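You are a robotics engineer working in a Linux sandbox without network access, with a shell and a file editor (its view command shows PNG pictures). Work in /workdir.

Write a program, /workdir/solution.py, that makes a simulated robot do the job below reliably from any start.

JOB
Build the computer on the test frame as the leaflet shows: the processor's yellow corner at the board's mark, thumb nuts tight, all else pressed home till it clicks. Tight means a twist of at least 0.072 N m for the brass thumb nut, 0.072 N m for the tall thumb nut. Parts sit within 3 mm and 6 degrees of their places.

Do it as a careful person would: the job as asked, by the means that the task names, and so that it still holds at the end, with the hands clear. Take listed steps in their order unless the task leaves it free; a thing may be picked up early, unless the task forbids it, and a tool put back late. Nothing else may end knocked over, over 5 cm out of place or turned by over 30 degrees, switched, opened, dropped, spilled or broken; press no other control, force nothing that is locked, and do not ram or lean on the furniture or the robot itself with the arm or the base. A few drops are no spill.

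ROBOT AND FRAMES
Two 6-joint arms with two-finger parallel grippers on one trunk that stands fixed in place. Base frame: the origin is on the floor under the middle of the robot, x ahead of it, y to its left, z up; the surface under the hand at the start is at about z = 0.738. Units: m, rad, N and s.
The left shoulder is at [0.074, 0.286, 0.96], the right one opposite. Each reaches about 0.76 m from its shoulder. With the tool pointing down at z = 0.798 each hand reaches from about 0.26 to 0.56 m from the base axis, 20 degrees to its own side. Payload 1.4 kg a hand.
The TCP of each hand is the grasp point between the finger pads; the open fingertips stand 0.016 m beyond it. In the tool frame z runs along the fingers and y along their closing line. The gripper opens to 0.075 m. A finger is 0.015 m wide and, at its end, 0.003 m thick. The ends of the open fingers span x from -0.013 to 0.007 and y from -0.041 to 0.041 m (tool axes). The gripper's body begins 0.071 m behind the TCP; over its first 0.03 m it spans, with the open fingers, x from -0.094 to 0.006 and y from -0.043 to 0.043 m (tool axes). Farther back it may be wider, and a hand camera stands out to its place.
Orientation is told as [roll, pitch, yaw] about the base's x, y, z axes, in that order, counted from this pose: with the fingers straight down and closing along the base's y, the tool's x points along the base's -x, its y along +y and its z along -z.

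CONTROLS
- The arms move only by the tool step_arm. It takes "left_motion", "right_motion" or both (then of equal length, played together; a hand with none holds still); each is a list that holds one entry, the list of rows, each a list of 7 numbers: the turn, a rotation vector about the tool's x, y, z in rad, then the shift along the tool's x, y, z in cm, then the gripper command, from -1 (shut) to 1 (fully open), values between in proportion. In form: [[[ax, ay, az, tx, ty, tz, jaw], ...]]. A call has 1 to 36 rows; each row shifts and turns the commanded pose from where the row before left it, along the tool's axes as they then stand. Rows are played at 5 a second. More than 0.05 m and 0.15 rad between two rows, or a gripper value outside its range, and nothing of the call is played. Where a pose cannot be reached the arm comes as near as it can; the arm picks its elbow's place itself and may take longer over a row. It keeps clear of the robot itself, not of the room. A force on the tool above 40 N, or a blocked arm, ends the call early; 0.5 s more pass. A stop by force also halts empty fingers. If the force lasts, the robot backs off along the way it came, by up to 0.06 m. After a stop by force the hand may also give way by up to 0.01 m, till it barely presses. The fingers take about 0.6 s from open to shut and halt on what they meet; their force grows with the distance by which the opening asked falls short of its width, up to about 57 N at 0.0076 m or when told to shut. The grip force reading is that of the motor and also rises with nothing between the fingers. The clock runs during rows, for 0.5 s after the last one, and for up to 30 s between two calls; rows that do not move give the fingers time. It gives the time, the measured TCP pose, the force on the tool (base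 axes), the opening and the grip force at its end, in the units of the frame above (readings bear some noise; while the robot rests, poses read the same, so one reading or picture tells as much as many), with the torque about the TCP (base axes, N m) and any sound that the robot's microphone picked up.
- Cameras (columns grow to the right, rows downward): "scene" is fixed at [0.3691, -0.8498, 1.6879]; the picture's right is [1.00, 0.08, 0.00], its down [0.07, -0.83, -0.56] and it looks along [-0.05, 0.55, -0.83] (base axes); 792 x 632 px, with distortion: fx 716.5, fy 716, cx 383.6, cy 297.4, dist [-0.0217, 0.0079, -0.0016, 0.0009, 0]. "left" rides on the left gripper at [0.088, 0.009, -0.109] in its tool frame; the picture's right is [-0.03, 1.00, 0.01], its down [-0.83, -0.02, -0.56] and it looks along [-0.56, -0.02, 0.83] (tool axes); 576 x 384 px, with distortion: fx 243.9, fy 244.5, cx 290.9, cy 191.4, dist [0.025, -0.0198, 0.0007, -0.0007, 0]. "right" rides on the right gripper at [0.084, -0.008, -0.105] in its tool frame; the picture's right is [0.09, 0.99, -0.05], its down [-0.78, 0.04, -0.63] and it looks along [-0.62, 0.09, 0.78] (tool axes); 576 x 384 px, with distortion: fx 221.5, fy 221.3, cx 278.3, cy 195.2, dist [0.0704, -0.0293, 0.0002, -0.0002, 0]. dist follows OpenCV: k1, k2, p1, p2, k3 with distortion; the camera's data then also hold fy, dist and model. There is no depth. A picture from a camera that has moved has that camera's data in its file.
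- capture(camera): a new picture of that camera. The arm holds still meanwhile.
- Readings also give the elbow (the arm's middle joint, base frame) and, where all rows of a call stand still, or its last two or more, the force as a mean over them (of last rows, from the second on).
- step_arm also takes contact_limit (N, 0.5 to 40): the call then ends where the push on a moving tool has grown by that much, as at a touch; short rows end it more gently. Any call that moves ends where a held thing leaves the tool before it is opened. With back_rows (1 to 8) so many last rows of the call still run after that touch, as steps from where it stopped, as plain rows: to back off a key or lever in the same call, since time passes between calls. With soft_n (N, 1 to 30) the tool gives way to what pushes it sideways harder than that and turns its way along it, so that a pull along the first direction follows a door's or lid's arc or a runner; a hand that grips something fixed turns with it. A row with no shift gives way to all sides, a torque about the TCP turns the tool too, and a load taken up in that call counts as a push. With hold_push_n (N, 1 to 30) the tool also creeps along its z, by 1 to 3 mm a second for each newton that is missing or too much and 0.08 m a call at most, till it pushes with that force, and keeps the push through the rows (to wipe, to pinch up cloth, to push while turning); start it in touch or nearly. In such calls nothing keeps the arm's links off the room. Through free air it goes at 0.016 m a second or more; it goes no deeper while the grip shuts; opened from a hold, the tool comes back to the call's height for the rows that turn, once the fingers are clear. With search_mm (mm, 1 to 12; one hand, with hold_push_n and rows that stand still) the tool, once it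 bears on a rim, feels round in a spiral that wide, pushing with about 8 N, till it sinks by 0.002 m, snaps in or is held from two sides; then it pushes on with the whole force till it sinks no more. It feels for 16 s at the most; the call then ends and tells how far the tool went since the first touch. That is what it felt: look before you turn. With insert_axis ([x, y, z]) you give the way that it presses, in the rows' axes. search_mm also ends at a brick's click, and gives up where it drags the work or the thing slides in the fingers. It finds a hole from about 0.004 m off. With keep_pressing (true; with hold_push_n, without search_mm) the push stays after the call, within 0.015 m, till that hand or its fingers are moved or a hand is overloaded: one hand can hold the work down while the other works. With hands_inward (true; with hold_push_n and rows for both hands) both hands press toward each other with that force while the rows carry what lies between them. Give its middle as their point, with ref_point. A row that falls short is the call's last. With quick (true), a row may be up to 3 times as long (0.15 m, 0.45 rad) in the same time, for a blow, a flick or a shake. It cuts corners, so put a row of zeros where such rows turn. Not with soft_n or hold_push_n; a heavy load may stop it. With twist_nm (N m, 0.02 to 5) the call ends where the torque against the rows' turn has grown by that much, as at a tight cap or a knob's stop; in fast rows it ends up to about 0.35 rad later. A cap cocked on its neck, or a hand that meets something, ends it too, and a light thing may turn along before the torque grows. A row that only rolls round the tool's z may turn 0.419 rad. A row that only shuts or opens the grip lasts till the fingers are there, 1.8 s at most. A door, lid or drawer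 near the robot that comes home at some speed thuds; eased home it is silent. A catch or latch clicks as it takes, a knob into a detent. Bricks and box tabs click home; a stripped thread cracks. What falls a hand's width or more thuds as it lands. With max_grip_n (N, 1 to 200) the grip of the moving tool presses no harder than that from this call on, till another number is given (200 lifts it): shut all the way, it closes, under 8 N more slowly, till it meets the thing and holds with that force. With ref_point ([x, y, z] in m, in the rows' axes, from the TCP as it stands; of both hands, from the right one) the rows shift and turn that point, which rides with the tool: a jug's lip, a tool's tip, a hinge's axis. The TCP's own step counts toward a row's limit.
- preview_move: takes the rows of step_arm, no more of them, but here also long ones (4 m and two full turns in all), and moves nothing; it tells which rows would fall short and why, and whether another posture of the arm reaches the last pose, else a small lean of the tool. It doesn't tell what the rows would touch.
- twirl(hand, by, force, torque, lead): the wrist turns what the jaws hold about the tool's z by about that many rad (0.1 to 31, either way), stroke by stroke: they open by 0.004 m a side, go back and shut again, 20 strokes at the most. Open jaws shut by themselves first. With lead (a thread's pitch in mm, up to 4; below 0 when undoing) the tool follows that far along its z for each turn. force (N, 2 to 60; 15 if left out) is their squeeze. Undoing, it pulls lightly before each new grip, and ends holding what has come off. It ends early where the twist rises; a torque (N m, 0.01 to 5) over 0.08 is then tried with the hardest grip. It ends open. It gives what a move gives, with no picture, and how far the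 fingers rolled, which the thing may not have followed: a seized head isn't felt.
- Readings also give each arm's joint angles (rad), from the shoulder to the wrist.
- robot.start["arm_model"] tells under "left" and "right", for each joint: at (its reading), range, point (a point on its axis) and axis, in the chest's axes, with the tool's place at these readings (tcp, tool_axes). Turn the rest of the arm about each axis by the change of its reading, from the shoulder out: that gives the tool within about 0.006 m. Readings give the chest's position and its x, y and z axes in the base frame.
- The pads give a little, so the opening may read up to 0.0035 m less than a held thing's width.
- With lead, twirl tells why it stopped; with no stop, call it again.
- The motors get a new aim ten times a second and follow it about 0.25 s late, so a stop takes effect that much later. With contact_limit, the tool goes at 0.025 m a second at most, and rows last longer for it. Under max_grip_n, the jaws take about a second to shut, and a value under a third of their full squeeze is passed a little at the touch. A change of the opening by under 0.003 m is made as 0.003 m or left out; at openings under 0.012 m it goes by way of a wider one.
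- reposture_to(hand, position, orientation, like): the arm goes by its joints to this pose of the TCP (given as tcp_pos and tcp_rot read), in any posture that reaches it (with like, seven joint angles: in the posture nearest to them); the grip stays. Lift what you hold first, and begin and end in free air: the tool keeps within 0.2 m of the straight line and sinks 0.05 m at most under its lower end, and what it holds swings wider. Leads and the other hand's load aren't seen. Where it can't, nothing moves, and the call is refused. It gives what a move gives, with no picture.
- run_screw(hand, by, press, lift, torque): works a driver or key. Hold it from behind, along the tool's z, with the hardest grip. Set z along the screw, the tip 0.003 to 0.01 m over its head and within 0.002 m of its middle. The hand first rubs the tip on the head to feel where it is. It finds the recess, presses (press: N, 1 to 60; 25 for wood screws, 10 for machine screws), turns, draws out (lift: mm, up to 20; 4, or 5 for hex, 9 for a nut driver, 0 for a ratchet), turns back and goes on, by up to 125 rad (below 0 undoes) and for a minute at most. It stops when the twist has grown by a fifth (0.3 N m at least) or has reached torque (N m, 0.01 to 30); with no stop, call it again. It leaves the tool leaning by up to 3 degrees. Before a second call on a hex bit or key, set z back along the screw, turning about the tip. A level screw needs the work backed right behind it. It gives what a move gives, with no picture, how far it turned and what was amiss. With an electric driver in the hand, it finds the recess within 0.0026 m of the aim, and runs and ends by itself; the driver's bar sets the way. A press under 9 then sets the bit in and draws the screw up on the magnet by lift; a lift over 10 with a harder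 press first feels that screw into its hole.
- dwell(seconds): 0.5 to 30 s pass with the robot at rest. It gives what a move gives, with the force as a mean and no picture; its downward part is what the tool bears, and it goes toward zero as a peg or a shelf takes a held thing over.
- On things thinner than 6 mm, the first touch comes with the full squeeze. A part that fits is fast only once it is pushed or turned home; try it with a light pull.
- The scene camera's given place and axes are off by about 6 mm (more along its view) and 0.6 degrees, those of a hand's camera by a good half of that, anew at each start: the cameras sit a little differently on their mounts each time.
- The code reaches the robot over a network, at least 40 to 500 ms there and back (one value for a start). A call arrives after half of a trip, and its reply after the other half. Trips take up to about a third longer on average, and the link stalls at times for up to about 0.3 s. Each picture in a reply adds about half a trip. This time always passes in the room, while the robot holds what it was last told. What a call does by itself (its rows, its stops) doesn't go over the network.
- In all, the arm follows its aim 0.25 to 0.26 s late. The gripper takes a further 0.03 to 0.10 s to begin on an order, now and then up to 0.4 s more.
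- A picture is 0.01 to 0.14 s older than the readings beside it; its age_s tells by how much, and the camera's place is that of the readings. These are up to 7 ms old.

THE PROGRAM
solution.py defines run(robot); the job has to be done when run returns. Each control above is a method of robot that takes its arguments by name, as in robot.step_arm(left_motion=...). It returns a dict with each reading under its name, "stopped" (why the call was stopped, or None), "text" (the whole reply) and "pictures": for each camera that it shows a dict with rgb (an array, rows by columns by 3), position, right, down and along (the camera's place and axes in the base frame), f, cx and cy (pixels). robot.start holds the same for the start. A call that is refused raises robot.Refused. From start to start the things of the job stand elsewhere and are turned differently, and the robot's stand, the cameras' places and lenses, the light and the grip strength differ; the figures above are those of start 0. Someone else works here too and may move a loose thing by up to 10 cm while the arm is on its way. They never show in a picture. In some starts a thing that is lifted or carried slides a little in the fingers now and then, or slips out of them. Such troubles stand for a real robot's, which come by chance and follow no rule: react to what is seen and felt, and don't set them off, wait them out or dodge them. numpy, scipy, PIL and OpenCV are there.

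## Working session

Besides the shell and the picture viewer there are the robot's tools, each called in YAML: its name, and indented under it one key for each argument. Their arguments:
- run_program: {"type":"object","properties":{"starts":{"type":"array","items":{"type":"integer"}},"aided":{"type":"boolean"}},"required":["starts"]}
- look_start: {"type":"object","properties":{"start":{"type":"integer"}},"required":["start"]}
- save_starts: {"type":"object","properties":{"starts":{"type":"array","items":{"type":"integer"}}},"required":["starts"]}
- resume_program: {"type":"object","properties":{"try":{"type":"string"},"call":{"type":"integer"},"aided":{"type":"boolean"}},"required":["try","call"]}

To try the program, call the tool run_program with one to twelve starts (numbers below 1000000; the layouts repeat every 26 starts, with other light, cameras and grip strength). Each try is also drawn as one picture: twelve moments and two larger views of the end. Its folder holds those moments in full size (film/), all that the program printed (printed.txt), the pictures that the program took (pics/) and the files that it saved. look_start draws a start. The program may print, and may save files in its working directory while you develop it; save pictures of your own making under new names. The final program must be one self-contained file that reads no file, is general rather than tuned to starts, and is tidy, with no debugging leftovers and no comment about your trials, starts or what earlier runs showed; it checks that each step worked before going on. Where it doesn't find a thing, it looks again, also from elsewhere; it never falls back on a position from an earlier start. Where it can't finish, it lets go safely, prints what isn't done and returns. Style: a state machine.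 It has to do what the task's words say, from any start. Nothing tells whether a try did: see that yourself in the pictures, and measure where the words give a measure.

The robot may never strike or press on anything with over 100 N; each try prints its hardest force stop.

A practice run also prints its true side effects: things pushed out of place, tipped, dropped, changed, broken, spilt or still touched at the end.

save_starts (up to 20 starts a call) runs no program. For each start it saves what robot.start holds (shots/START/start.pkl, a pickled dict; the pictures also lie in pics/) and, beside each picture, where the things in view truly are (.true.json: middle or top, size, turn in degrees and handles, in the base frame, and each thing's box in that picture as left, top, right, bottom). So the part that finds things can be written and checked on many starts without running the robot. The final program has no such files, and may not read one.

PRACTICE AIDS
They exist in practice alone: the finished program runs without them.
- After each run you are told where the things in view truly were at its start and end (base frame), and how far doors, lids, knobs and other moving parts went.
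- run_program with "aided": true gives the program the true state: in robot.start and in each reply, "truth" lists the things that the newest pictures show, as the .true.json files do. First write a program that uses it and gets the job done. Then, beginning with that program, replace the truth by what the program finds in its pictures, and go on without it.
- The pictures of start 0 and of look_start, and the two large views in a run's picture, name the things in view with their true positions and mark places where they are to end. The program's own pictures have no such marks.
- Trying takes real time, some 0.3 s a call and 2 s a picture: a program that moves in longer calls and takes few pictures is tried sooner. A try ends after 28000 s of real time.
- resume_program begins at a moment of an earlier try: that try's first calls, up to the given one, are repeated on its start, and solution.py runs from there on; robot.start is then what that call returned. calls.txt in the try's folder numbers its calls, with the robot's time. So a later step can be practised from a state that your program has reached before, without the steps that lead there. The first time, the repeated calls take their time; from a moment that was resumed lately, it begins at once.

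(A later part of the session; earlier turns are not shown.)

```bash
cd /workdir && cat src/m_machine.py && cat src/c_parts.py
```

```text
# ---------------------------------------------------------------------------------------------
# The job, as a state machine
# ---------------------------------------------------------------------------------------------

# The leaflet's steps: the part, what it goes on, and where (mm at full size).
STEPS = [(BOARD, FRAME, (0, 0, 25.2)),
         *[(BRASS_NUT, FRAME, (x, y, 26.8)) for x, y in STUDS],
         (PROCESSOR, BOARD, (-5, 12, 4.5)),
         (STORAGE, BOARD, (68.5, 16, 1.8)),
         (SINK, BOARD, (-5, 12, 8.9)),
         *[(TALL_NUT, BOARD, (x, y, 15.4)) for x, y in POSTS],
         (FAN, SINK, (0, 0, 30.3)),
         (GUARD, FAN, (0, 0, 9.6)),
         (MEMORY, BOARD, (0, -36, 2.6)),
         (MEMORY, BOARD, (0, -60, 2.6)),
         (STICK, BOARD, (0, -78, 2.5)),
         (CARD, BOARD, (-73, 2, 1.8))]

# Hand poses for the first look round: bearing outward from the shoulder, distance, lean, side tilt and roll.
SURVEY = [(80, 0.24, -10, 0, 20), (55, 0.24, -10, 0, 0), (38, 0.40, 8, 0, -20), (20, 0.28, -8, 0, -100), (15, 0.32, -8, -12, -30),
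          (15, 0.25, 12, 0, 0), (10, 0.40, 12, 10, 20), (15, 0.41, 12, 0, 100), (-20, 0.28, -8, 0, 100), (-20, 0.25, -10, 12, 25),
          (-15, 0.32, 12, 0, -100), (-15, 0.41, 0, 0, -100), (-15, 0.40, 10, -10, -20), (-42, 0.40, 8, 0, 15), (-45, 0.33, -5, 0, 0)]
PATIENCE = 12  # setbacks in one step, after which the job is given up


def look_over_table(world, swerve):
    """Pictures of the whole table. swerve (degrees) varies the places from which they are taken."""
    views = []
    for arm in world.arms:
        park(world, world.other(arm))
        arm.jaws, outward = 0.06, np.sign(SHOULDER[arm.hand][1])
        for bearing, distance, lean, side, roll in SURVEY:
            T = (shift(SHOULDER[arm.hand]) @ turn(2, outward * (bearing + swerve / 3) * DEG) @ shift((distance, 0, -0.01))
                 @ turn(1, -lean * DEG) @ turn(0, side * DEG) @ turn(2, np.clip(roll + swerve, -100, 100) * DEG) @ DOWN)
            if Clutter.around(world, arm).gap(T, load_balls(world, arm)) > 0.02:
                travel(world, arm, T)
                views.append(world.look(arm))
    return views


class State(enum.Enum):
    SURVEY = "survey"
    CHOOSE = "choose"
    FIND = "find"
    PLAN = "plan"
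    SLIDE = "slide"
    DRAG = "drag"
    TAKE = "take"
    SET_DOWN = "set_down"
    HAND_OVER = "hand_over"
    INSERT = "insert"
    CHECK = "check"
    PRESS = "press"
    TIGHTEN = "tighten"
    RECOVER = "recover"
    TIDY = "tidy"
    FINISH = "finish"
    DONE = "done"


class Builder:
    """Each state is a method that does its work and returns the next state."""

    def __init__(self, robot):
        self.robot, self.world = robot, World(robot, KIT)
        self.seats = [Seat(self.world, *step) for step in STEPS]
        self.tray, self.stick = self.world.of_kind(TRAY, STICK)
        self.seat, self.thing, self.leg, self.arm, self.surveys = self.seats[0], None, None, None, 0

    def step(self, state):
        if self.seat.setbacks > PATIENCE:
            state = State.FINISH
        try:
            return getattr(self, state.value)()
        except Moved as change:
            print(f"{state.value}: {change}")
            self.seat.setbacks += 0.3
            return State.CHOOSE if state is State.SLIDE or self.seat.part else State.PLAN
        except (Setback, self.robot.Refused) as setback:
            print(f"{state.value}: {setback}")
            self.seat.setbacks += 1
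            if state in (State.SLIDE, State.TAKE, State.HAND_OVER, State.INSERT):
                self.thing.failures[self.leg.arm.hand, self.leg.grasp] += 1
            if state is State.INSERT and clicked(self.arm):
                self.seat.part = self.thing
            return State.RECOVER

    def survey(self):
        """Look over the whole table for all that is missing."""
        world, again = self.world, self.surveys > 0
        views = look_over_table(world, 35 * np.sin(2 * self.surveys))
        self.surveys += 1
        for view in views:
            world.see_fingers(view)
        discover(world, views, world.of_kind(FRAME, BOARD, GUARD, CARD, FAN, STORAGE, SINK), again)
        discover(world, views, [self.tray], near=None if again else whereabouts(world, views, MEMORY))
        world.chart = Chart(world, views)
        close = look_round(world, self.tray.middle, 0.19, 3) if self.tray.found and not again else []
        for kind in (MEMORY, STICK):
            discover(world, close or views, world.of_kind(kind), again)
        for kinds in ([PROCESSOR], NUTS):
            discover(world, views, world.of_kind(*kinds), again)
        world.chart = Chart(world, views + close)
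        return State.CHOOSE

    def choose(self):
        """Take up the next step, with the handiest part that is free for it. The stick stands so loosely on the
        slotted stand that it is set aside before anything else is pulled out of the stand."""
        def unhandiness(thing):
            if not thing.found:
                return 10 + (thing.hint is None) - 20 * (thing.kind is MEMORY and thing.hint is not None)
            return -30 if isinstance(thing.parent, Arm) else norm(thing.middle - seat.T[:3, 3] * (thing.kind in NUTS))

        if self.seats[-1].done:
            return State.TIDY
        if self.seat.done:
            first, *later = [seat for seat in self.seats if not seat.done]
            alike = [seat for seat in later if seat.kind is first.kind and seat.kind in NUTS and seat.base.found]
            self.seat = min([first, *alike], key=lambda seat: remoteness(seat.T)) if alike else first
        seat = self.seat
        if not seat.base.found:
            self.thing = seat.marks()[0]
            return State.FIND
        if seat.part:
            self.thing = seat.part
            return State.CHECK
        free = [thing for thing in self.world.of_kind(seat.kind) if all(other.part is not thing for other in self.seats)]
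        for thing in free if seat.kind in (MEMORY, STICK) and self.tray.found and not seat.setbacks else ():
            thing.hint = self.tray.T if thing.hint is None else thing.hint
        self.thing = min(free, key=unhandiness)
        if self.thing.parent is self.stick.parent is self.tray or isinstance(self.stick.parent, Arm):
            self.thing = self.stick
        if self.thing.parent is self.world.table and seat.kind in NUTS:
            self.thing.lose()
        return State.PLAN if self.thing.found else State.FIND

    def find(self):
        """Look closely round the place where a part was last seen, for all that is missing there."""
        world, thing, views = self.world, self.thing, []
        for distance in (0.16, 0.23) if thing.hint is not None else ():
            place = np.r_[apply(thing.hint, thing.shape.middle[None])[0, :2], world.level + 0.015]
            views += look_round(world, place, distance + thing.shape.radius, 2, views)
            lost = [one for one in world.things if not one.parent and one.hint is not None and norm(one.hint[:2, 3] - place[:2]) < 0.12]
            for kind in dict.fromkeys(one.kind for one in lost):
                discover(world, views, [one for one in lost if one.kind is kind], strayed=True)
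            if thing.found:
                return State.PLAN if thing.kind in NUTS else State.CHOOSE
        self.seat.setbacks, thing.hint = self.seat.setbacks + 3, None
        return State.SURVEY

    def plan(self):
        """Choose hands and grasps for the part, or else bring the part, what carries it or its seat within reach."""
        world, thing, tray, work = self.world, self.thing, self.tray, self.seat.marks()[0]
        seat = next(seat for seat in [self.seat, *self.seats] if seat.kind is thing.kind)
        for one in [work, *thing.chain()] if not isinstance(thing.parent, Arm) else ():
            make_sure_of(world, one)
        level_roll(thing)
        seat.way = UPRIGHT
        shunned = [(tray.middle + 0.08 * inward(arm, tray.T), 0.15) for arm in world.arms if seat is not self.seat and tray.found]
        route = Route(world, thing, seat.T, shunned)
        self.leg = route.first_leg()
        if isinstance(thing.parent, Arm):
            if self.leg:
                return self.onward()
            discard(world, thing)
            raise Setback(f"no way leads on with the {thing.kind.name} as it sat in the fingers")
        awkward = not self.leg or thing.kind is MEMORY and route.taking.min() > 2.2
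        if awkward and thing.parent is tray and self.can_slide(tray, [(rider, rider.T) for rider in tray.riders()], 4):
            return State.SLIDE
        if thing.kind in NUTS and remoteness(seat.T) > 0.585 and self.can_slide(work, [(thing, seat.T)]):
            return State.SLIDE
        remote = route.taking.min() > (4.5 + 2 * thing.kind.weight if self.leg else 2.5) and remoteness(thing.T) > 0.56
        if remote and thing.parent is world.table and not (thing.kind.perch and self.leg):
            self.leg = dragging(world, thing) or self.leg
        if self.leg:
            return State.TAKE if self.leg.grasp else State.DRAG
        if any(self.can_slide(work, [(thing, seat.T)], leeway) for leeway in (0.75, 4)):
            return State.SLIDE
        self.seat.setbacks += 3
        raise Setback(f"no way brings the {thing.kind.name} to its seat")

    def can_slide(self, carrier, *aims):
        """Make it the next move to slide a thing, if that helps and can be done."""
        leg = sliding(self.world, carrier, *aims)
        if leg:
            self.thing, self.leg = carrier, leg
        return bool(leg)

    def onward(self):
        if self.leg.station is not None:
            return State.SET_DOWN
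        return State.HAND_OVER if self.leg.taker else State.INSERT

    def slide(self):
        slide(self.world, self.thing, self.leg)
        self.seat.setbacks += 0.5
        return State.CHOOSE

    def drag(self):
        drag(self.world, self.thing, self.leg)
        self.seat.setbacks += 0.5
        return State.FIND

    def take(self):
        take(self.world, self.thing, self.leg)
        return self.onward()

    def set_down(self):
        set_down(self.world, self.thing, self.leg.station)
        self.seat.setbacks += 0.5
        return State.PLAN if self.thing.kind is self.seat.kind else State.CHOOSE

    def hand_over(self):
        hand_over(self.world, self.thing, self.leg)
        self.seat.setbacks += 0.5
        return State.PLAN

    def insert(self):
        world, thing, seat = self.world, self.thing, self.seat
        self.arm, seat.way, seat.presses, seat.wound, seat.tight = self.leg.arm, self.leg.way, 0, 0.0, False
        for arm in world.arms:
            arm.heard = ""
        insert(world, thing, seat)
        seat.part = thing
        let_go(world, thing, seat.base)
        return State.CHECK

    def check(self):
        """A part is home when it has clicked or, if it has no catch, is seen to lie flush. A nut is home on two of
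        three signs: it bears the twist, it lies flush, it has been given far more turns than its thread has."""
        def within(height):
            return sits(self.world, self.thing, seat, self.arm, height)

        seat, kind = self.seat, self.seat.kind
        flush, entered, overwound = 1.1 * MM + 0.15 * kind.mouth, 0.6 * kind.mouth, seat.wound > MOST_TURNS
        if kind.clicks:
            if any(map(clicked, self.world.arms)):
                return self.complete()
            if seat.presses < 3 and within(entered + 1.5 * MM):
                return State.PRESS
        elif kind in NUTS:
            if seat.tight and overwound or (seat.tight or overwound) and within(flush):
                return self.complete()
            if seat.tight or not overwound and within(entered):
                return State.TIGHTEN
        elif within(flush):
            return self.complete()
        seat.part = None
        raise Setback(f"the {kind.name} does not sit on its seat")

    def complete(self):
        """From now on the part moves with what it sits on; but the frame is located by the board, which hides it."""
        thing, seat = self.thing, self.seat
        tilt = 0.6 if thing.kind in (BOARD, SINK) else 0.25
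        thing.attach(seat.base, seat.placed(), spread((0.05, 0.05, 0.4), (tilt, tilt, 0.3)), seated=True)
        if thing.kind is BOARD:
            thing.attach(self.world.table)
            seat.base.attach(thing, seated=True)
            thing.home = thing.T if seat.base.home is None else seat.base.home @ inverse(seat.base.pose.T)
        seat.done = True
        return State.CHOOSE

    def press(self):
        self.seat.presses += 1
        self.arm = press_home(self.world, self.thing)
        return State.CHECK

    def tighten(self):
        world, thing, seat = self.world, self.thing, self.seat
        stroke = stroke_for(world, thing, seat)
        if not stroke and self.can_slide(seat.marks()[0], [(thing, seat.T)], 4):
            return State.SLIDE
        if not stroke:
            raise Setback(f"no hand can turn the {thing.kind.name}")
        trace('stroke', stroke[0].hand, stroke[1].lean / DEG, np.ptp(stroke[2]) / DEG)  #DBG
        self.arm = stroke[0]
        seat.tight = tighten(world, thing, seat, *stroke)
        return State.CHECK

    def recover(self):
        """Get the hands clear, and see what has become of the work and of the part."""
        world, thing, work = self.world, self.thing, self.seat.marks()[0]
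        if thing and thing is self.seat.part and isinstance(thing.parent, Arm):
            let_go(world, thing, self.seat.base)
        for arm in sorted(world.arms, key=lambda arm: bool(world.held_by(arm))):
            withdraw(world, arm)
        if not thing:
            return State.SURVEY
        if work.found and not shows(world, work, 0.26):
            work.lose()
        if isinstance(thing.parent, Arm):
            thing.pose.loosen(thing.freedom())
            if not (work.found and holding(thing.parent, thing) and inspect(world, thing.parent, thing)):
                discard(world, thing)
        elif thing is not work and thing is not self.seat.part:
            if thing.kind in (TRAY, MEMORY, STICK) and self.tray.found and not shows(world, self.tray, 0.22):
                self.tray.lose()
            if thing.found and thing is not self.tray:
                thing.lose()
            if work.found and not thing.found:
                return State.FIND
        return State.CHOOSE

    def tidy(self):
        """Slide back what has been moved from its place."""
        for thing in (self.tray, self.seat.marks()[0]):
            if thing.home is not None and not thing.found:
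                self.thing = thing
                return State.FIND
            if thing.home is not None and self.can_slide(thing):
                return State.SLIDE
        return State.FINISH

    def finish(self):
        """Lay down whatever is held, take the hands away, and say what is left undone."""
        world = self.world
        for arm in world.arms:
            try:
                withdraw(world, arm)
                if world.held_by(arm):
                    discard(world, world.held_by(arm))
                park(world, arm)
            except (Setback, self.robot.Refused) as setback:
                print(f"finish: {setback}")
        undone = [seat.kind.name for seat in self.seats if not seat.done]
        print("Not fitted: " + ", ".join(undone) if undone else "All parts are fitted.")
        return State.DONE


def run(robot):
    builder, state = Builder(robot), State.SURVEY
    while state is not State.DONE:
        state = builder.step(state)


# ---------------------------------------------------------------------------------------------
# The kit: how each part looks (mm at full size, standing as it is built in) and how it is held
# ---------------------------------------------------------------------------------------------

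CORNERS = [(-1, -1), (1, -1), (1, 1), (-1, 1)]
STUDS = [(-78, -78), (78, -78), (78, 78), (-78, 56)]
POSTS = [(-50, 12), (40, 12)]


def frame_solids():
    solids = [box(105, 99.5, (8.1, 13.2), "slate"), box(45, (89.2, 97.3), film(13.2), "yellow")]
    for (x, y), (a, b) in zip(STUDS, CORNERS):
        solids += [rod(x, y, 3.6, (13.2, 25.2), "brass"), rod(x, y, (1.5, 1.1), (25.2, 35.5), "steel", 6),
                   rod(90 * a, 85 * b, 9, (0, 8.1), "black", 8)]
    return solids


def board_solids():
    solids = [box(85, 85, (0, 1.6), "green"),
              box(44.8, (63.5, 85), (1.6, 31.2), "mirror"), box(44.8, (63.5, 85), film(31.2), "steel"),
              box(about(-5, 23.4), about(12, 23.4), (1.6, 4.5), "white"),
              box(about(-5, 17), about(12, 17), film(4.5), "gold"),
              prism([(-37, -20), (-28, -20), (-37, -11)], film(1.6), "yellow"),
              box(about(68.5, 2.8), about(16, 15), (1.6, 6.3), "white"),
              box(about(-73, 3.7), about(2, 23.2), (1.6, 8.4), "white"),
              box(about(-73, 1), about(2, 20.5), film(8.4), "black"),
              box(7.8, about(-78, 4), (1.6, 13.3), "mirror"), box(7.8, about(-78, 4), film(13.3), "steel"),
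              box(6.3, about(-78, 2.5), film(13.3, 2), "mirror")]
    solids += [box(68.3, about(y, 3.8), (1.6, 8.3), "black") for y in (-36, -60)]
    solids += [rod(-4.3 + 10.55 * k, 52.1, 2.6, (1.6, 7.5), "steel", 8) for k in range(-3, 4)]
    for x, y in POSTS:
        solids += [rod(x, y, 4, (1.6, 12.5), "black"), rod(x, y, 1.5, (12.5, 24.5), "steel", 6)]
    for a, b in CORNERS:
        solids += [box((-5 + a * 13.1, -5 + a * 23.4), (12 + b * 20.6, 12 + b * 23.4), (4.5, 7.1), "white"),
                   box((-5 + a * 20.6, -5 + a * 23.4), (12 + b * 13.1, 12 + b * 20.6), (4.5, 7.1), "white")]
    return solids


def nut_solids(length, material):
    return [rod(0, 0, 5.8, (0, 1.7), material), rod(0, 0, 4.15, (1.7, length - 11), material),
            rod(0, 0, 6.5, (length - 11, length), material), rod(0, 0, 1.7, (-0.02, length + 0.02), "shade", 8)]


def processor_solids():
    return [box(20, 20, (0, 1.6), "green"), box(16.85, 16.85, (1.6, 4.3), "mirror"),
            box(16.85, 16.85, film(4.3), "steel"),
            prism([(-15.8, -15.8), (-7, -15.8), (-15.8, -7)], film(4.3, 2), "yellow")]


def storage_solids():
    solids = [box(6.35, 16.6, (0, 4.8), "black"), box(11, 30, (4.8, 6.5), "green"), box(11, 28, (6.5, 8.3), "copper")]
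    return solids + [box(about(5 * k, 1), 28, (8.3, 14.5), "copper") for k in range(-2, 3)]


def sink_solids():
    solids = [box(19, 19, (0, 7), "steel"), box(30.3, 30, (7, 30.3), "mirror"), box(30.3, 30, film(30.3), "fins")]
    solids += [rod(25 * a, 25 * b, (1.6, 1), (30.3, 36), "steel", 6) for a, b in CORNERS]
    for a in (-1, 1):
        solids += [box((19 * a, 53 * a), 7.8, (4.8, 6.4), "steel"), rod(45 * a, 0, 2.1, film(6.4), "shade", 8)]
    return solids


def fan_solids():
    return [box(30, 30, (0, 15), "black"), rod(0, 0, 25, film(15), "blades", 16), rod(0, 0, 11, film(15, 2), "orange")]


def guard_solids():
    solids = [box(30, 30, (5.4, 10), "white"), box(26.5, 26.5, film(10), "shade"),
              box(1, 26.5, film(10, 10), "white"), box(26.5, 1, film(10, 10), "white")]
    for k, radius in enumerate((26, 20, 13.5, 7)):
        solids += [rod(0, 0, radius + 1, film(10, 2 * k + 2), "white", 20),
                   rod(0, 0, radius - 1, film(10, 2 * k + 3), "shade", 20)]
    for a, b in CORNERS:
        solids += [box((20.5 * a, 26.5 * a), (20.5 * b, 26.5 * b), film(10, 10), "white"),
                   rod(25 * a, 25 * b, (0.9, 1.5), (0, 5.4), "white", 6)]
    return solids


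def memory_solids():
    return [box(66.7, 0.6, (0, 29.6), "green"), box(64, 3.45, (7, 31.5), "red"),
            box((-65, 7), 0.62, (0.3, 3.5), "gold"), box((10, 65), 0.62, (0.3, 3.5), "gold"),
            box((-58, -19.5), (-3.47, -3.45), (10, 26.5), "white")]


def card_solids():
    solids = [box(0.7, 34, (7.1, 46.2), "blue"), box(3.85, (-16, 6.4), (20.2, 42), "black"),
              box(5.9, (17.3, 34.9), (14.2, 30.1), "steel")]
    for start, end in ((-20, -10.2), (-7.8, 20)):
        solids += [box(0.7, (start, end), (0, 7.1), "blue"), box(0.72, (start + 1, end - 1), (0.6, 4.1), "gold")]
    return solids


def stick_solids():
    return [box(6, 2.25, (0, 11), "steel"), box(8.05, 3.85, (11, 43), "yellow")]


def tray_solids():
    return [box(78, 48.2, (0, 3.5), "grey"), box(68.6, about(39, 4.5), (3.5, 9.7), "grey"),
            box(68.6, about(6, 4.5), (3.5, 9.7), "grey"),
            box(about(-33.2, 25), about(-31.3, 4.7), (3.5, 9.7), "grey"), box(about(-33.2, 21), about(-31.3, 0.9), film(9.7), "black"),
            box(about(47.5, 10), about(-31.3, 6), (3.5, 12.3), "grey"), box(about(47.5, 6.3), about(-31.3, 2.5), film(12.3), "black")]


def carrier_solids():
    """Round, so as to cover the square carrier however it is turned under the processor."""
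    return [rod(0, 0, 38, (0, 2.6), "black"), rod(0, 0, 18, (2.6, 11.1), "black")]


def shoulder_bar_solids():
    return [box((0, 155), about(80 * k, 40), (790, 850), "finger") for k in range(-5, 6)]


def finger_solids(opening):
    rings = [(14, -4.4, 6.6, 0, 2.5), (0, -16, 7.3, -0.1, 4.6), (-14, -28, 7.3, 0.6, 7.2), (-43, -70, 6.6, 4, 20)]
    solids = []
    for side in (-1, 1):
        corners = [[(x, side * (opening / MM / 2 + y), z) for x, y in ((x0, y0), (x1, y0), (x1, y1), (x0, y1))]
                   for z, x0, x1, y0, y1 in rings]
        solids += [Solid(a, b, "finger") for a, b in zip(corners, corners[1:])]
    return solids


def palm_solids(opening):
    """Roughly, what else of a hand may hide things."""
    half = opening / MM / 2
    roots = [box((-90, 8), (side * (half - 1), side * (half + 28)), (-75, -39), "finger") for side in (-1, 1)]
    return roots + [box((-98, 8), 46, (-210, -58), "finger")]


class Grasp:
    """The jaws close on a point of the part. bite is where that point lies in the tool's axes: toward the corner
    of the fingertips that is lowest as the part is taken, standing or lying."""

    def __init__(self, point, closing, width, depth, lean, cost, lying):
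        self.point, self.width, self.lean, self.cost = np.array(point) * MM, width * MM, lean, cost
        tipping = lean - lying * np.copysign(np.pi / 2, lean)
        self.bite = np.array([np.clip(2.7 * tipping, -1, 1) * (depth - 3) / 2 * (depth >= TIP) - 0.5, 0, depth]) * MM
        self.hand = closing @ turn(1, np.pi - lean) @ shift(-self.bite)

    def tool(self, scale):
        return shift(self.point * scale) @ self.hand


def pinch(points, closings, width, depth, leans=range(-60, 61, 10), cost=0.0, lying=False):
    """Grasps from either side. A lean above zero lowers the camera; the first point is the best."""
    return [Grasp(point, closing @ side, width, depth, lean * DEG, cost + norm(np.subtract(point, points[0])) / 25, lying)
            for point in points for closing in closings for side in yaws(2) for lean in leans]


UPRIGHT, OVERTURNED = np.eye(4), turn(0, np.pi)
ON_X_FACES = [turn(1, -np.pi / 2), turn(1, np.pi / 2)]
ON_Y_FACES = [turn(0, -np.pi / 2), turn(0, np.pi / 2)]
ALONG_X, ALONG_Y, ALONG_Z = [turn(2, np.pi / 2)], [np.eye(4)], [turn(0, np.pi / 2)]
ACROSS_Z = [turn(2, np.pi / 2) @ turn(0, np.pi / 2)]
DEEP, MIDWAY, TIP, VERY_TIP, END = 4, 10, 12, 14, 16
ALL_ROUND, FINE = range(-140, 141, 10), range(-55, 56, 5)


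class Kind:
    """A sort of part.

    turns: in how many ways round it fits its seat. lookalikes: turns about its middle that hardly change its
    outline. rests: how it is laid out; tumbles: how else it may lie after a fall; stable: the numbers of those
    of both in which it may be set down. perch: how high its holder keeps it (mm); wobble: how far it may tilt
    as it lies (degrees). squeeze: grip force (N). mouth: how far above its seat it meets its guides (mm).
    handed: whether it is thin and may pass from hand to hand. weight: in N, where it makes an arm sag.
    deck: the height of a broad face on which a fallen part may come to lie (mm).
    """

    def __init__(self, name, solids, grasps=(), turns=1, lookalikes=(), rests=(UPRIGHT,), tumbles=(), stable=(0,),
                 perch=0.0, wobble=0.5, squeeze=30, mouth=0.0, clicks=True, handed=False, weight=0.0, deck=0.0):
        self.name, self.shape, self.grasps, self.stable = name, Shape(solids), list(grasps), stable
        self.turns, self.rests, self.usual_rests = yaws(turns), np.array([*rests, *tumbles]), len(rests)
        self.lookalikes = shift(self.shape.middle) @ np.array([UPRIGHT, *lookalikes]) @ shift(-self.shape.middle)
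        self.perch, self.wobble, self.squeeze, self.mouth = perch * MM, wobble, squeeze, mouth * MM
        self.clicks, self.handed, self.weight, self.deck = clicks, handed, weight, deck * MM
        self.presses = pinch([(0, 0, self.shape.high[2] / MM)], yaws(24)[:12], 0, END, range(-30, 61, 10), 3 * handed)
        self.presses += [grasp for grasp in self.grasps if handed and norm(grasp.point[:2]) < 0.01]


def nut_kind(name, length, material):
    head = [(0, 0, length - 5.5)]
    grasps = (pinch(head, ALONG_Y, 12.8, MIDWAY, range(-30, 31, 10)) + pinch(head, ALONG_Y, 12.8, TIP, range(-135, 136, 5), 0.2, True)
              + pinch([(0, 0, length / 2)], ALONG_Z, length, TIP, [0], 0.6))
    return Kind(name, nut_solids(length, material), grasps, turns=24, lookalikes=[OVERTURNED],
                rests=[ON_X_FACES[0], UPRIGHT], tumbles=[OVERTURNED], stable=(0, 1), wobble=1.5, squeeze=20, mouth=9,
                clicks=False)


FRAME = Kind("test frame", frame_solids(), [grasp for x, y in STUDS for grasp in pinch([(x, y, 20)], yaws(16)[:8], 7.2, MIDWAY)],
             lookalikes=yaws(4)[1:], wobble=0.05, squeeze=57, weight=2.6, deck=13.2)
BOARD = Kind("mainboard", board_solids(),
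             pinch([(x, 74.2, 21) for x in (0, -30, 30)], ALONG_Y, 21.5, DEEP)
             + pinch([(x, -36, 6) for x in (0, -30, 30, -55, 55)], ALONG_Y, 7.6, TIP, cost=1.5)
             + [grasp for x, y in POSTS for grasp in pinch([(x, y, 8.5)], yaws(16)[:8], 8, MIDWAY, cost=2)],
             wobble=0.05, squeeze=57, mouth=10.3, clicks=False, weight=2.6, deck=3)
BRASS_NUT = nut_kind("brass thumb nut", 20, "brass")
TALL_NUT = nut_kind("tall thumb nut", 36, "black")
PROCESSOR = Kind("processor", processor_solids(), pinch([(x, 0, 1.4) for x in (0, -8, 8)], ALONG_Y, 40, VERY_TIP)
                 + pinch([(0, y, 1.4) for y in (0, -8, 8)], ALONG_X, 40, VERY_TIP),
                 lookalikes=yaws(4)[1:], perch=11.2, squeeze=15, mouth=2.6, clicks=False)
STORAGE = Kind("storage module", storage_solids(), pinch([(0, y, 10.5) for y in (0, -20, 20)], ALONG_X, 22, MIDWAY)
               + pinch([(0, 0, 10)], ALONG_Y, 60, MIDWAY, cost=0.5), turns=2, mouth=4.5)
SINK = Kind("heat sink", sink_solids(), pinch([(0, 0, 22)], ALONG_X + ALONG_Y, 60.4, DEEP)
            + [grasp for way in yaws(4)[:2] for x in (-22, 22)
               for grasp in pinch(apply(way, [(x, 0, 23)]), [way], 60.4, MIDWAY, FINE, 1)],
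            turns=2, squeeze=40, mouth=10.8, clicks=False, weight=1.0)
FAN = Kind("cooling fan", fan_solids(), pinch([(x, 0, 9) for x in (0, -12, 12, -24, 24)], ALONG_Y, 60, MIDWAY, FINE),
           turns=4, mouth=5.7)
GUARD = Kind("fan guard", guard_solids(), pinch([(x, 0, 8) for x in (0, -12, 12, -24, 24)], ALONG_Y, 60, VERY_TIP, FINE),
             turns=4, squeeze=20, mouth=5.4)
MEMORY = Kind("memory module", memory_solids(), pinch([(x, 0, 23) for x in (0, -25, 25)], ALONG_Y, 6.9, DEEP)
              + pinch([(x, 0, 25) for x in (0, -45, 45, -58, 58)], ALONG_Y, 6.9, MIDWAY, range(-65, 66, 10), 0.2)
              + [grasp for x in (-48, 48) for grasp in pinch([(x, 0, 15.7)], ACROSS_Z, 31.5, VERY_TIP, ALL_ROUND, 3, True)]
              + [grasp for x in (-45, 45) for grasp in pinch([(x, 0, 19)], ALONG_Y, 6.9, DEEP, [-130, -110, -90, -70, 70, 90, 110, 130], 1)],
              lookalikes=yaws(2)[1:], tumbles=ON_Y_FACES, stable=(), perch=3.5, squeeze=40, mouth=6, handed=True)
STICK = Kind("boot stick", stick_solids(), pinch([(0, 0, 33)], ALONG_Y, 7.7, DEEP) + pinch([(0, 0, 33)], ALONG_X, 16.1, DEEP)
             + pinch([(0, 0, z) for z in (37, 14)], ALONG_X, 16.1, VERY_TIP, ALL_ROUND, 0.5, True),
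             turns=2, tumbles=ON_Y_FACES[:1], stable=(0, 1), perch=3.5, mouth=10, handed=True)
CARD = Kind("network card", card_solids(), pinch([(0, -4, 34)], ALONG_X, 7.7, DEEP) + pinch([(0, -5, 36)], ALONG_X, 7.7, MIDWAY, cost=0.2)
            + [grasp for x in (-4, 4) for grasp in pinch([(x, 26.1, 22.1)], ALONG_Y + ALONG_Z, 16.8, VERY_TIP, ALL_ROUND, 1, True)],
            lookalikes=[turn(1, np.pi)], rests=ON_X_FACES, stable=(0, 1), wobble=5, mouth=6.5, handed=True)
TRAY = Kind("slotted stand", tray_solids(), pinch([(-33.2, -31.3, 7)], ALONG_X, 50, VERY_TIP, FINE)
            + pinch([(-33.2, -31.3, 7)], ALONG_Y, 9.4, VERY_TIP, cost=0.5) + pinch([(47.5, -31.3, 8)], ALONG_X, 20, VERY_TIP, FINE, 1),
            lookalikes=yaws(2)[1:], wobble=0.05, squeeze=40, deck=5)
CARRIER = Kind("chip carrier", carrier_solids())
SHOULDER_BAR = Shape(shoulder_bar_solids())
NUTS = (BRASS_NUT, TALL_NUT)
KIT = [FRAME, BOARD, GUARD, CARD, FAN, STORAGE, SINK, TRAY, MEMORY, MEMORY, STICK, PROCESSOR, CARRIER,
       *[BRASS_NUT] * 4, *[TALL_NUT] * 2]
```

```bash
cd /workdir && cat src/h_world.py && cat src/g_arm.py
```

```text
# ---------------------------------------------------------------------------------------------
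# What is known of the things on the table, kept up to date from the hands' pictures
# ---------------------------------------------------------------------------------------------

class Thing:
    """A part whose pose is kept against its parent: the table, an arm or another thing. No parent: not found."""

    def __init__(self, world, kind):
        self.world, self.kind = world, kind
        self.parent, self.grasp, self.hint, self.home, self.seated = None, None, None, None, False
        self.pose = UnknownPose(world.belief, np.eye(4), 0.0)
        self.evidence, self.looks, self.failures = np.zeros(len(kind.lookalikes)), 0, collections.Counter()
        self.wobble = kind.wobble

    def placed(self):
        return self.parent.placed() @ self.pose.placed()

    @property
    def T(self):
        return self.parent.T @ self.pose.T

    @property
    def found(self):
        return self.parent.found if isinstance(self.parent, Thing) else self.parent is not None

    @property
    def shape(self):
        return self.kind.shape.scaled(self.world.size)

    @property
    def middle(self):
        return apply(self.T, self.shape.middle[None])[0]

    @property
    def lookalikes(self):
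        return pose(self.kind.lookalikes[:, :3, :3], self.kind.lookalikes[:, :3, 3] * self.world.size)

    @property
    def certainty(self):
        """How strong the evidence is that the part lies this way round."""
        return -self.evidence[1:].max(initial=-np.inf)

    def chain(self):
        """The things that carry this one, the lowest first, and then this one."""
        return [*(self.parent.chain() if isinstance(self.parent, Thing) else ()), self]

    def riders(self):
        return [thing for thing in self.world.things if thing.parent is self]

    def attach(self, parent, placed=None, covariance=0.0, seated=False):
        self.pose.assign(parent.placed().inverse() @ (placed or self.placed()), covariance)
        self.parent, self.seated = parent, seated

    def lose(self):
        """Forget the pose, but for a hint of where to look."""
        for rider in self.riders() if self.kind is TRAY else ():
            rider.lose()
        self.hint, self.parent = self.T, None

    def relabel(self, turned):
        """Give the part other axes of its own, without moving it."""
        self.pose.assign(self.pose.placed() @ turned, 0.0)
        for rider in self.riders():
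            rider.pose.assign(self.world.belief.certain(inverse(turned)) @ rider.pose.placed(), 0.0)

    def play(self, axes, degrees, millimetres):
        return play(self.T, axes, degrees, millimetres)

    def freedom(self):
        """How the part may have moved unnoticed: sliding between the fingers, or on what it lies on."""
        if isinstance(self.parent, Arm):
            return self.play(self.parent.T @ shift((0, 0, 0.01)), (1.5, 8, 1.5), (3, 0.4, 3))
        if self.seated:
            return self.play(shift(self.middle), 0.01, (0.15, 0.15, 0.01))
        tilt = 1.5 if isinstance(self.parent, Thing) else self.wobble
        return self.play(shift(self.middle), (tilt, tilt, 5), (4, 4, min(tilt, 1)))


class World:
    def __init__(self, robot, kinds):
        self.belief = Belief()
        trunk = UnknownPose(self.belief, shift((0, 0, 0.9)), spread((0.7, 1, 0), 0))
        self.arms = [Arm(robot, hand, self.belief, trunk) for hand in SHOULDER]
        self.scale = Unknown(self.belief, [0.97], 0.04)
        self.table = UnknownPose(self.belief, shift((0, 0, 0.74)), spread(0, (0, 0, 8)))
        self.things = [Thing(self, kind) for kind in kinds]
        self.chart = None

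    @property
    def size(self):
        return self.scale.value[0]

    @property
    def level(self):
        return self.table.T[2, 3]

    def sized(self, place):
        """A shift given in mm at full size."""
        offset = np.array(place) * MM
        return Placed(shift(offset * self.size), np.outer(np.r_[0, 0, 0, offset], self.scale.J))

    def known(self, but=()):
        return [thing for thing in self.things if thing.found and thing not in but]

    def of_kind(self, *kinds):
        return [thing for thing in self.things if thing.kind in kinds]

    def held_by(self, arm):
        return next((thing for thing in self.things if thing.parent is arm), None)

    def other(self, arm):
        return self.arms[arm is self.arms[0]]

    def bodies(self, view, but=()):
        """Shapes and poses, in the camera's axes, of all that may show in a view."""
        eye = inverse(view.arm.T @ view.arm.mount.T)
        hands = [(shape, eye @ arm.T) for arm, shape in view.hands]
        return [*hands, (SHOULDER_BAR, eye), *[(thing.shape, eye @ thing.T) for thing in self.known(but)]]

    def look(self, arm):
        """A new picture, with the arms as they stand now."""
        view = View(arm.capture(), arm.tint, np.median(arm.woods, 0))
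        arm.woods.append(view.wood)
        view.hands = [(copy.copy(one), Shape(finger_solids(one.opening) + palm_solids(one.opening))) for one in (arm, self.other(arm))]
        view.arm = view.hands[0][0]
        return view

    def seen_from(self, view, placed):
        """A pose in the camera's axes. A kit that is larger than believed looks nearer."""
        seen = view.arm.camera().inverse() @ placed
        seen.J[3:] -= np.outer(seen.T[:3, 3] @ seen.T[:3, :3] / self.size, self.scale.J)
        return seen

    def reading(self, seen, fit):
        """A fit as a measurement for the filter."""
        damping = np.linalg.inv(self.belief.covariance(seen.J) + spread(2, 3)) * 0.1
        miss = to_twist(inverse(seen.T) @ fit.pose) + np.linalg.solve(fit.information + damping, fit.gradient)
        return seen.J, miss, fit.information / 4

    def learn(self, J, miss, information):
        self.belief.update(J, miss, information / max(1, self.belief.surprise(J, miss, information) / 14) ** 2)

    def see_fingers(self, view):
        """The fingers in a picture tell where the camera sits on the hand."""
        seen = view.arm.mount.placed().inverse()
        fit = Fit(view, Shape(finger_solids(view.arm.opening)), seen.T, self.belief.covariance(seen.J) + spread(0.3, 1),
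                  [(Shape(palm_solids(view.arm.opening)), seen.T)], (12, 6, 3, 2))
        self.last = fit, 0, 0  #DBG
        if fit.quality > 0.55:
            J, miss, information = self.reading(seen, fit)
            self.learn(J, miss, blunted(information, play(np.eye(4), shift((0, 0, 0.012)), 1.2, 0.4)))

    def tell_apart(self, view, thing, fit, doubt, others):
        """Add to the evidence on which way round a thing lies, and return the fit for the likeliest way."""
        fits = [fit] + [Fit(view, thing.shape, fit.pose @ turned, doubt, others, (5, 3, 2)) for turned in thing.lookalikes[1:]]
        thing.evidence += lookalike_evidence(view, thing.shape, [one.pose for one in fits], others)
        thing.evidence += [one.quality * min(fit.length, 150) for one in fits]
        best = thing.evidence.argmax()
        thing.relabel(thing.lookalikes[best])
        thing.evidence = np.roll(thing.evidence, -best) - thing.evidence[best]
        return fits[best]

    def track(self, view, thing):
        """Refine a thing's pose. True: it is there; False: it is not; None: the view does not show its place."""
        held, freedom = isinstance(thing.parent, Arm), thing.freedom()
        seen, shape, others = self.seen_from(view, thing.placed()), thing.shape, self.bodies(view, [thing])
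        doubt = 2 * self.belief.covariance(seen.J) + spread(0.3, 0.5)
        fit = search(view, shape, seen.T, doubt, others)
        if fit.length < 15:
            return None
        if fit.quality < 0.55 or self.belief.surprise(*self.reading(seen, fit)) > 12:
            moved = search(view, shape, fit.pose, doubt + freedom, others)
            fit = moved if moved.quality > fit.quality + (0.1 if held else 0.02) else fit
        self.last = fit, self.belief.surprise(*self.reading(seen, fit)), self.reading(seen, fit)[1]  #DBG
        if fit.quality + (0.4 * max(colour_match(view, shape, fit.pose, others), 0) if thing.kind in NUTS else 0) < 0.4:
            return False
        if not held and thing.certainty < 400:
            fit = self.tell_apart(view, thing, fit, doubt + 0.1 * freedom, others)
        J, miss, information = self.reading(self.seen_from(view, thing.placed()), fit)
        for share in (0.03, 0.2, 1, 4):
            if fit.quality > 0.5 and self.belief.surprise(J, miss, information) > 14:
                thing.pose.loosen(share * freedom)
                thing.looks = 0
        thing.looks = thing.looks + 1 if held else 1
        self.learn(J, miss, information / thing.looks ** 2)
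        return True


# ---------------------------------------------------------------------------------------------
# One arm: where it truly is, and how to move it against its friction
# ---------------------------------------------------------------------------------------------

FULL_OPENING = 0.075
ROW_SHIFT, ROW_TURN, ROWS_PER_CALL = 0.045, 0.135, 36
JOINT_SIGNS = {"left": np.array([-1, 1, 1, 1, 1, 1]), "right": np.array([1, 1, 1, 1, -1, -1])}
JOINT_ZEROS = np.array([0, 0, 1, 1, 1, 0]) * np.pi / 2
BIAS_LIMITS = np.array([4, 16, 18, 20, 15, 8]) * 1e-3
JOINT_LEAD, TOOL_LEAD = 0.45, 0.62  # rad by which a command may lead before the robot takes the arm for blocked
POSE_NOISE = (1.3, 0.16)  # of the tool's turn (rad) and place (m), for each radian of noise in the joint angles
GREY_PATCH = np.array([(6, y, z) for y in range(-30, 31, 2) for z in range(-85, -74, 2)]) * MM


class Setback(Exception):
    """A step did not work out and has to be tried again."""


def camera_pose(picture):
    u, _, v = np.linalg.svd(np.c_[picture["right"], picture["down"], picture["along"]])
    return pose(u @ v, picture["position"])


class Arm:
    """q holds the angles that the motors read. All poses passed in or out are true ones."""

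    UNFORESEEN = np.array([1.6, 0.7, 0.8, 1.1, 1.0, 0.8]) * 1e-3

    def __init__(self, robot, hand, belief, trunk):
        self.robot, self.hand, self.trunk = robot, hand, trunk
        self.base = UnknownPose(belief, inverse(trunk.T) @ shift(SHOULDER[hand]), spread((0.3, 0.3, 0.05), 2))
        self.mount = UnknownPose(belief, np.eye(4), spread(0.4, 4.0))
        self.offsets = Unknown(belief, np.zeros(6), [0.015, 0.015, 0.015, 0.035, 0.035, 0.035])
        self.sag = Unknown(belief, np.array([0, 0.8, 0.8, 5, 3, 0]) * 1e-3, np.array([0, 0.4, 0.5, 2, 3, 0]) * 1e-3)
        self.lash = Unknown(belief, np.array([2.8, 1.2, 0.1, 0.3, 0.8, 0.8]) * 1e-3, 0.5e-3)
        self.unforeseen = Unknown(belief, np.zeros(6), self.UNFORESEEN)
        self.side, self.bias, self.effort, self.band_gain = np.zeros(6), np.zeros(6), np.zeros(6), np.ones(6)
        self.q, self.heard, self.jaws, self.squeeze = None, "", FULL_OPENING, 200
        self.weight, self.load_middle, self.calls, self.synced, self.balked = 0.0, np.zeros(3), 0, 0, []
        self.take(robot.start)
        self.command, self.stopped = self.read_pose(), False
        picture = self.capture()
        self.mount.T = inverse(self.command) @ camera_pose(picture)
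        view = View(picture, 1, None)
        grey = view.rgb[view.cells(view.project(apply(inverse(self.mount.T), GREY_PATCH)))].mean(0)
        self.tint = (grey / grey.mean()) ** 0.9
        self.woods = [View(picture, self.tint, None).wood]

    def read_pose(self):
        axes = Rotation.from_euler("xyz", self.reply[self.hand + "_tcp_rot"]).as_matrix()
        return pose(axes, self.reply[self.hand + "_tcp_pos"]) @ DOWN

    def take(self, reply):
        """Note a reply. Its coarse joint angles are refined by its tool pose."""
        self.reply, self.opening = reply, reply[self.hand + "_opening"]
        self.heard += reply["text"]
        q = (np.delete(reply[self.hand + "_joint angles"], 2) - JOINT_ZEROS) * JOINT_SIGNS[self.hand]
        J, miss = jacobian(self.hand, q), to_twist(inverse(tool_pose(self.hand, q)) @ self.read_pose())
        q = q + J.T @ np.linalg.solve(J @ J.T + np.diag(np.repeat(POSE_NOISE, 3) ** 2), miss)
        if self.q is not None:
            moved = q - self.q
            self.side = np.clip(self.side + moved / 0.004, -1, 1)
            self.fade(np.exp(-abs(moved) / np.array([0.02, 0.15, 0.15, 0.15, 0.15, 0.15]) - 0.05))
        self.q = q

    def fade(self, kept):
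        """Keep only these shares of the errors that belong to one posture."""
        self.unforeseen.value *= kept
        self.unforeseen.derive(kept[:, None] * self.unforeseen.J)
        self.unforeseen.loosen(np.diag((1 - kept ** 2) * self.UNFORESEEN ** 2))

    def capture(self):
        reply = self.robot.capture(camera=self.hand)
        self.heard += reply["text"]
        return reply["pictures"][self.hand]

    def errors(self, q, side):
        """True angles less read ones."""
        load = gravity_torques(self.hand, q) - self.effort
        return self.offsets.value + self.sag.value * load - self.lash.value * side + self.unforeseen.value

    def footing(self):
        return self.trunk.placed() @ self.base.placed() @ shift(-SHOULDER[self.hand])

    def placed(self):
        true = self.q + self.errors(self.q, self.side)
        J = (self.offsets.J + (gravity_torques(self.hand, self.q) - self.effort)[:, None] * self.sag.J
             - self.side[:, None] * self.lash.J + self.unforeseen.J)
        return self.footing() @ Placed(tool_pose(self.hand, true), jacobian(self.hand, true) @ J)

    @property
    def T(self):
        return self.pose_at(self.q + self.errors(self.q, self.side))

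    def camera(self):
        return self.placed() @ self.mount.placed()

    def pose_at(self, angles):
        return self.footing().T @ tool_pose(self.hand, angles)

    def angles(self, T):
        return joints_for(self.hand, inverse(self.footing().T) @ T)[0]

    def room(self, T):
        """The room (rad) that is left to the arm's limits at pose(s) T."""
        q, room = joints_for(self.hand, inverse(self.footing().T) @ T)
        q = q - self.offsets.value
        return np.minimum(room, np.minimum(q - LOWEST, HIGHEST - q).min(-1))

    def nearest(self, T):
        """Pose(s) as close to T as the arm's limits allow."""
        return self.pose_at(np.clip(self.angles(T), LOWEST + self.offsets.value + 0.02, HIGHEST + self.offsets.value - 0.02))

    def unswung(self, T, point):
        """T tipped a little about a point, so that the first joint, which has much play, need not move."""
        def tipped(angle):
            return shift(point) @ from_twist(np.r_[angle * outward, 0, 0, 0]) @ shift(-point) @ T

        outward, swing = unit((point - SHOULDER[self.hand]) * (1, 1, 0)), self.angles(T)[0]
        angle = 0.01 * (self.angles(self.T)[0] - swing) / (self.angles(tipped(0.01))[0] - swing)
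        return tipped(angle) if abs(angle) < 0.025 else T

    def nodded(self, T, heights):
        """T raised by the second joint alone, which leaves the others at rest."""
        reach = norm((T[:3, 3] - SHOULDER[self.hand])[:2])
        return self.pose_at(self.angles(T) - np.outer(heights, np.eye(6)[1]) / reach)

    def band(self, q):
        """How far the command has to lead a joint to keep it sliding."""
        load = abs(gravity_torques(self.hand, q) - self.effort)
        return self.band_gain * (np.array([3.8, 2, 1, 6.5, 7, 6.5]) + np.array([0, 1.1, 1, 1, 1, 0]) * load) * 1e-3

    def efforts(self, T, force=0 * UP, lever=0 * UP):
        """Joint torques with which the tool at T bears its load, and pushes with a force at the end of a lever."""
        moment = np.cross(lever, force) + np.cross(T[:3, :3] @ self.load_middle, self.weight * UP)
        return jacobian(self.hand, self.angles(T)).T @ (np.array([moment, force + self.weight * UP]) @ T[:3, :3]).ravel()

    def strength(self, T, point):
        """How hard the tool at T can push down at a point."""
        lead, q = (self.efforts(T, -UP, point - T[:3, 3]) - self.efforts(T)) / STIFFNESS, self.angles(T) - self.offsets.value
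        room = np.clip(np.where(lead > 0, HIGHEST - q, q - LOWEST) - 0.02, 0, JOINT_LEAD)
        return min(*room / np.maximum(abs(lead), 1e-6), TOOL_LEAD / norm(jacobian(self.hand, q)[:3] @ lead))

    def lead(self):
        return joints_for(self.hand, self.command)[0] - self.q

    def send(self, commands, quick=False):
        """Play rows that take the commanded pose through these joint angles."""
        aims, last = [], joints_for(self.hand, self.command)[0]
        for q in np.clip(commands, LOWEST + 0.005, HIGHEST - 0.005):
            for count in itertools.count(1):
                poses = tool_pose(self.hand, np.linspace(last, q, count + 1))
                steps = to_twist(inverse(poses[:-1]) @ poses[1:])
                if norm(steps[:, :3]).max() < ROW_TURN * (3 if quick else 1) and norm(steps[:, 3:]).max() < ROW_SHIFT:
                    break
            aims += list(poses[1:])
            last = q
        for first in range(0, len(aims), ROWS_PER_CALL):
            rows = []
            for aim in aims[first:first + ROWS_PER_CALL]:
                step = to_twist(inverse(self.command) @ aim)
                step = np.r_[step[:3].round(3), step[3:].round(4)]
                self.command = self.command @ from_twist(step)
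                rows.append([*step[:3].tolist(), *(step[3:] * 100).tolist(), 2 * self.jaws / FULL_OPENING - 1])
            self.calls += 1
            self.take(self.robot.step_arm(**{self.hand + "_motion": [rows]}, max_grip_n=self.squeeze, quick=quick))
            if self.reply["stopped"] or "out of reach" in self.reply["text"]:
                why = self.reply["stopped"] or "out of reach"
                self.command, self.effort, self.stopped = tool_pose(self.hand, self.q), np.zeros(6), True
                raise Setback(f"the {self.hand} arm was stopped: {why}")

    def resync(self):
        """Make sure of the commanded pose after the robot has moved it by itself."""
        here = tool_pose(self.hand, self.q)
        self.take(self.robot.reposture_to(
            hand=self.hand, position=here[:3, 3].tolist(),
            orientation=Rotation.from_matrix((here @ DOWN)[:3, :3]).as_euler("xyz").tolist(),
            like=np.insert(self.q * JOINT_SIGNS[self.hand] + JOINT_ZEROS, 2, 0).tolist()))
        self.command, self.stopped = here, False

    def course(self, poses, force=0 * UP):
        """Commands that lead the joints through poses; the angles to be read at the end; and how far each joint will
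        have gone by then since it last turned back."""
        self.effort = self.efforts(self.T, force)
        last, side = self.q + self.errors(self.q, self.side), self.side
        strain = np.clip((self.lead() - self.bias - self.effort / STIFFNESS) / self.band(self.q), -1, 1)
        commands, travel = [], np.zeros(6)
        for T, true in zip(poses, self.angles(np.array(poses))):
            step, last, self.effort = true - last, true, self.efforts(T, force)
            travel = np.where(step * travel < 0, 0, travel) + step
            strain, side = (np.clip(state + step / 0.0015, -1, 1) for state in (strain, side))
            q = true - self.errors(true, side)
            strain[0] *= abs(travel[0]) > 0.0005
            commands.append(q + self.bias + self.band(q) * strain + self.effort / STIFFNESS)
        return commands, q, travel

    def follow(self, poses, free=True, quick=False):
        """Go through poses, one a row. In free air, learn from what is left of the way."""
        commands, q, travel = self.course(poses)
        self.send(commands, quick)
        if free:
            miss = np.clip(q - self.q, -0.02, 0.02) * (abs(travel) > 0.003)
            self.bias = np.clip(self.bias + 0.3 * miss, -BIAS_LIMITS, BIAS_LIMITS)
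            lagging = np.clip(miss * np.sign(travel) / self.band(q), -1, 1) * (abs(travel) > 0.01)
            self.band_gain = np.clip(self.band_gain + 0.05 * lagging, 0.5, 1.8)

    def line(self, T, step=0.015, free=True):
        self.follow(straight(self.T, T, step), free)

    def settle(self, T, aside, above, tries=6):
        """Correct until the tool rests at T, within so many millimetres."""
        for _ in range(tries):
            here = self.T
            miss = (here[:3, 3] - T[:3, 3]) / (aside, aside, above)
            if norm(miss) < MM and norm(to_twist(inverse(here) @ T)[:3]) < 0.012:
                return
            self.follow([T])

    def exert(self, T, force, point, before=()):
        """Push with a force at a point, about a pose that is reached through some others."""
        commands, true = self.course(before)[0] if len(before) else [], self.angles(T)
        self.effort = self.efforts(T, force, point - T[:3, 3])
        yielding = np.clip(3 * np.linalg.solve(jacobian(self.hand, true), np.r_[0, 0, 0, unit(force) @ T[:3, :3]]), -1, 1)
        self.send([*commands, true - self.errors(true, self.side) + self.bias + self.band(true) * yielding + self.effort / STIFFNESS])

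    def haul(self, T, force):
        """Go straight to T, pushing with a force all the way."""
        self.send(self.course(straight(self.T, T, 0.005), force)[0])

    def relax(self):
        """Take the strain out of the joints, so that a jolt does not move them."""
        self.effort = np.zeros(6)
        self.send([self.q + self.bias])

    def grip(self, opening, squeeze=200):
        self.jaws, self.squeeze = float(np.clip(opening, 0, FULL_OPENING)), squeeze
        self.weight *= not opening
        self.send([self.q + self.lead()])
```

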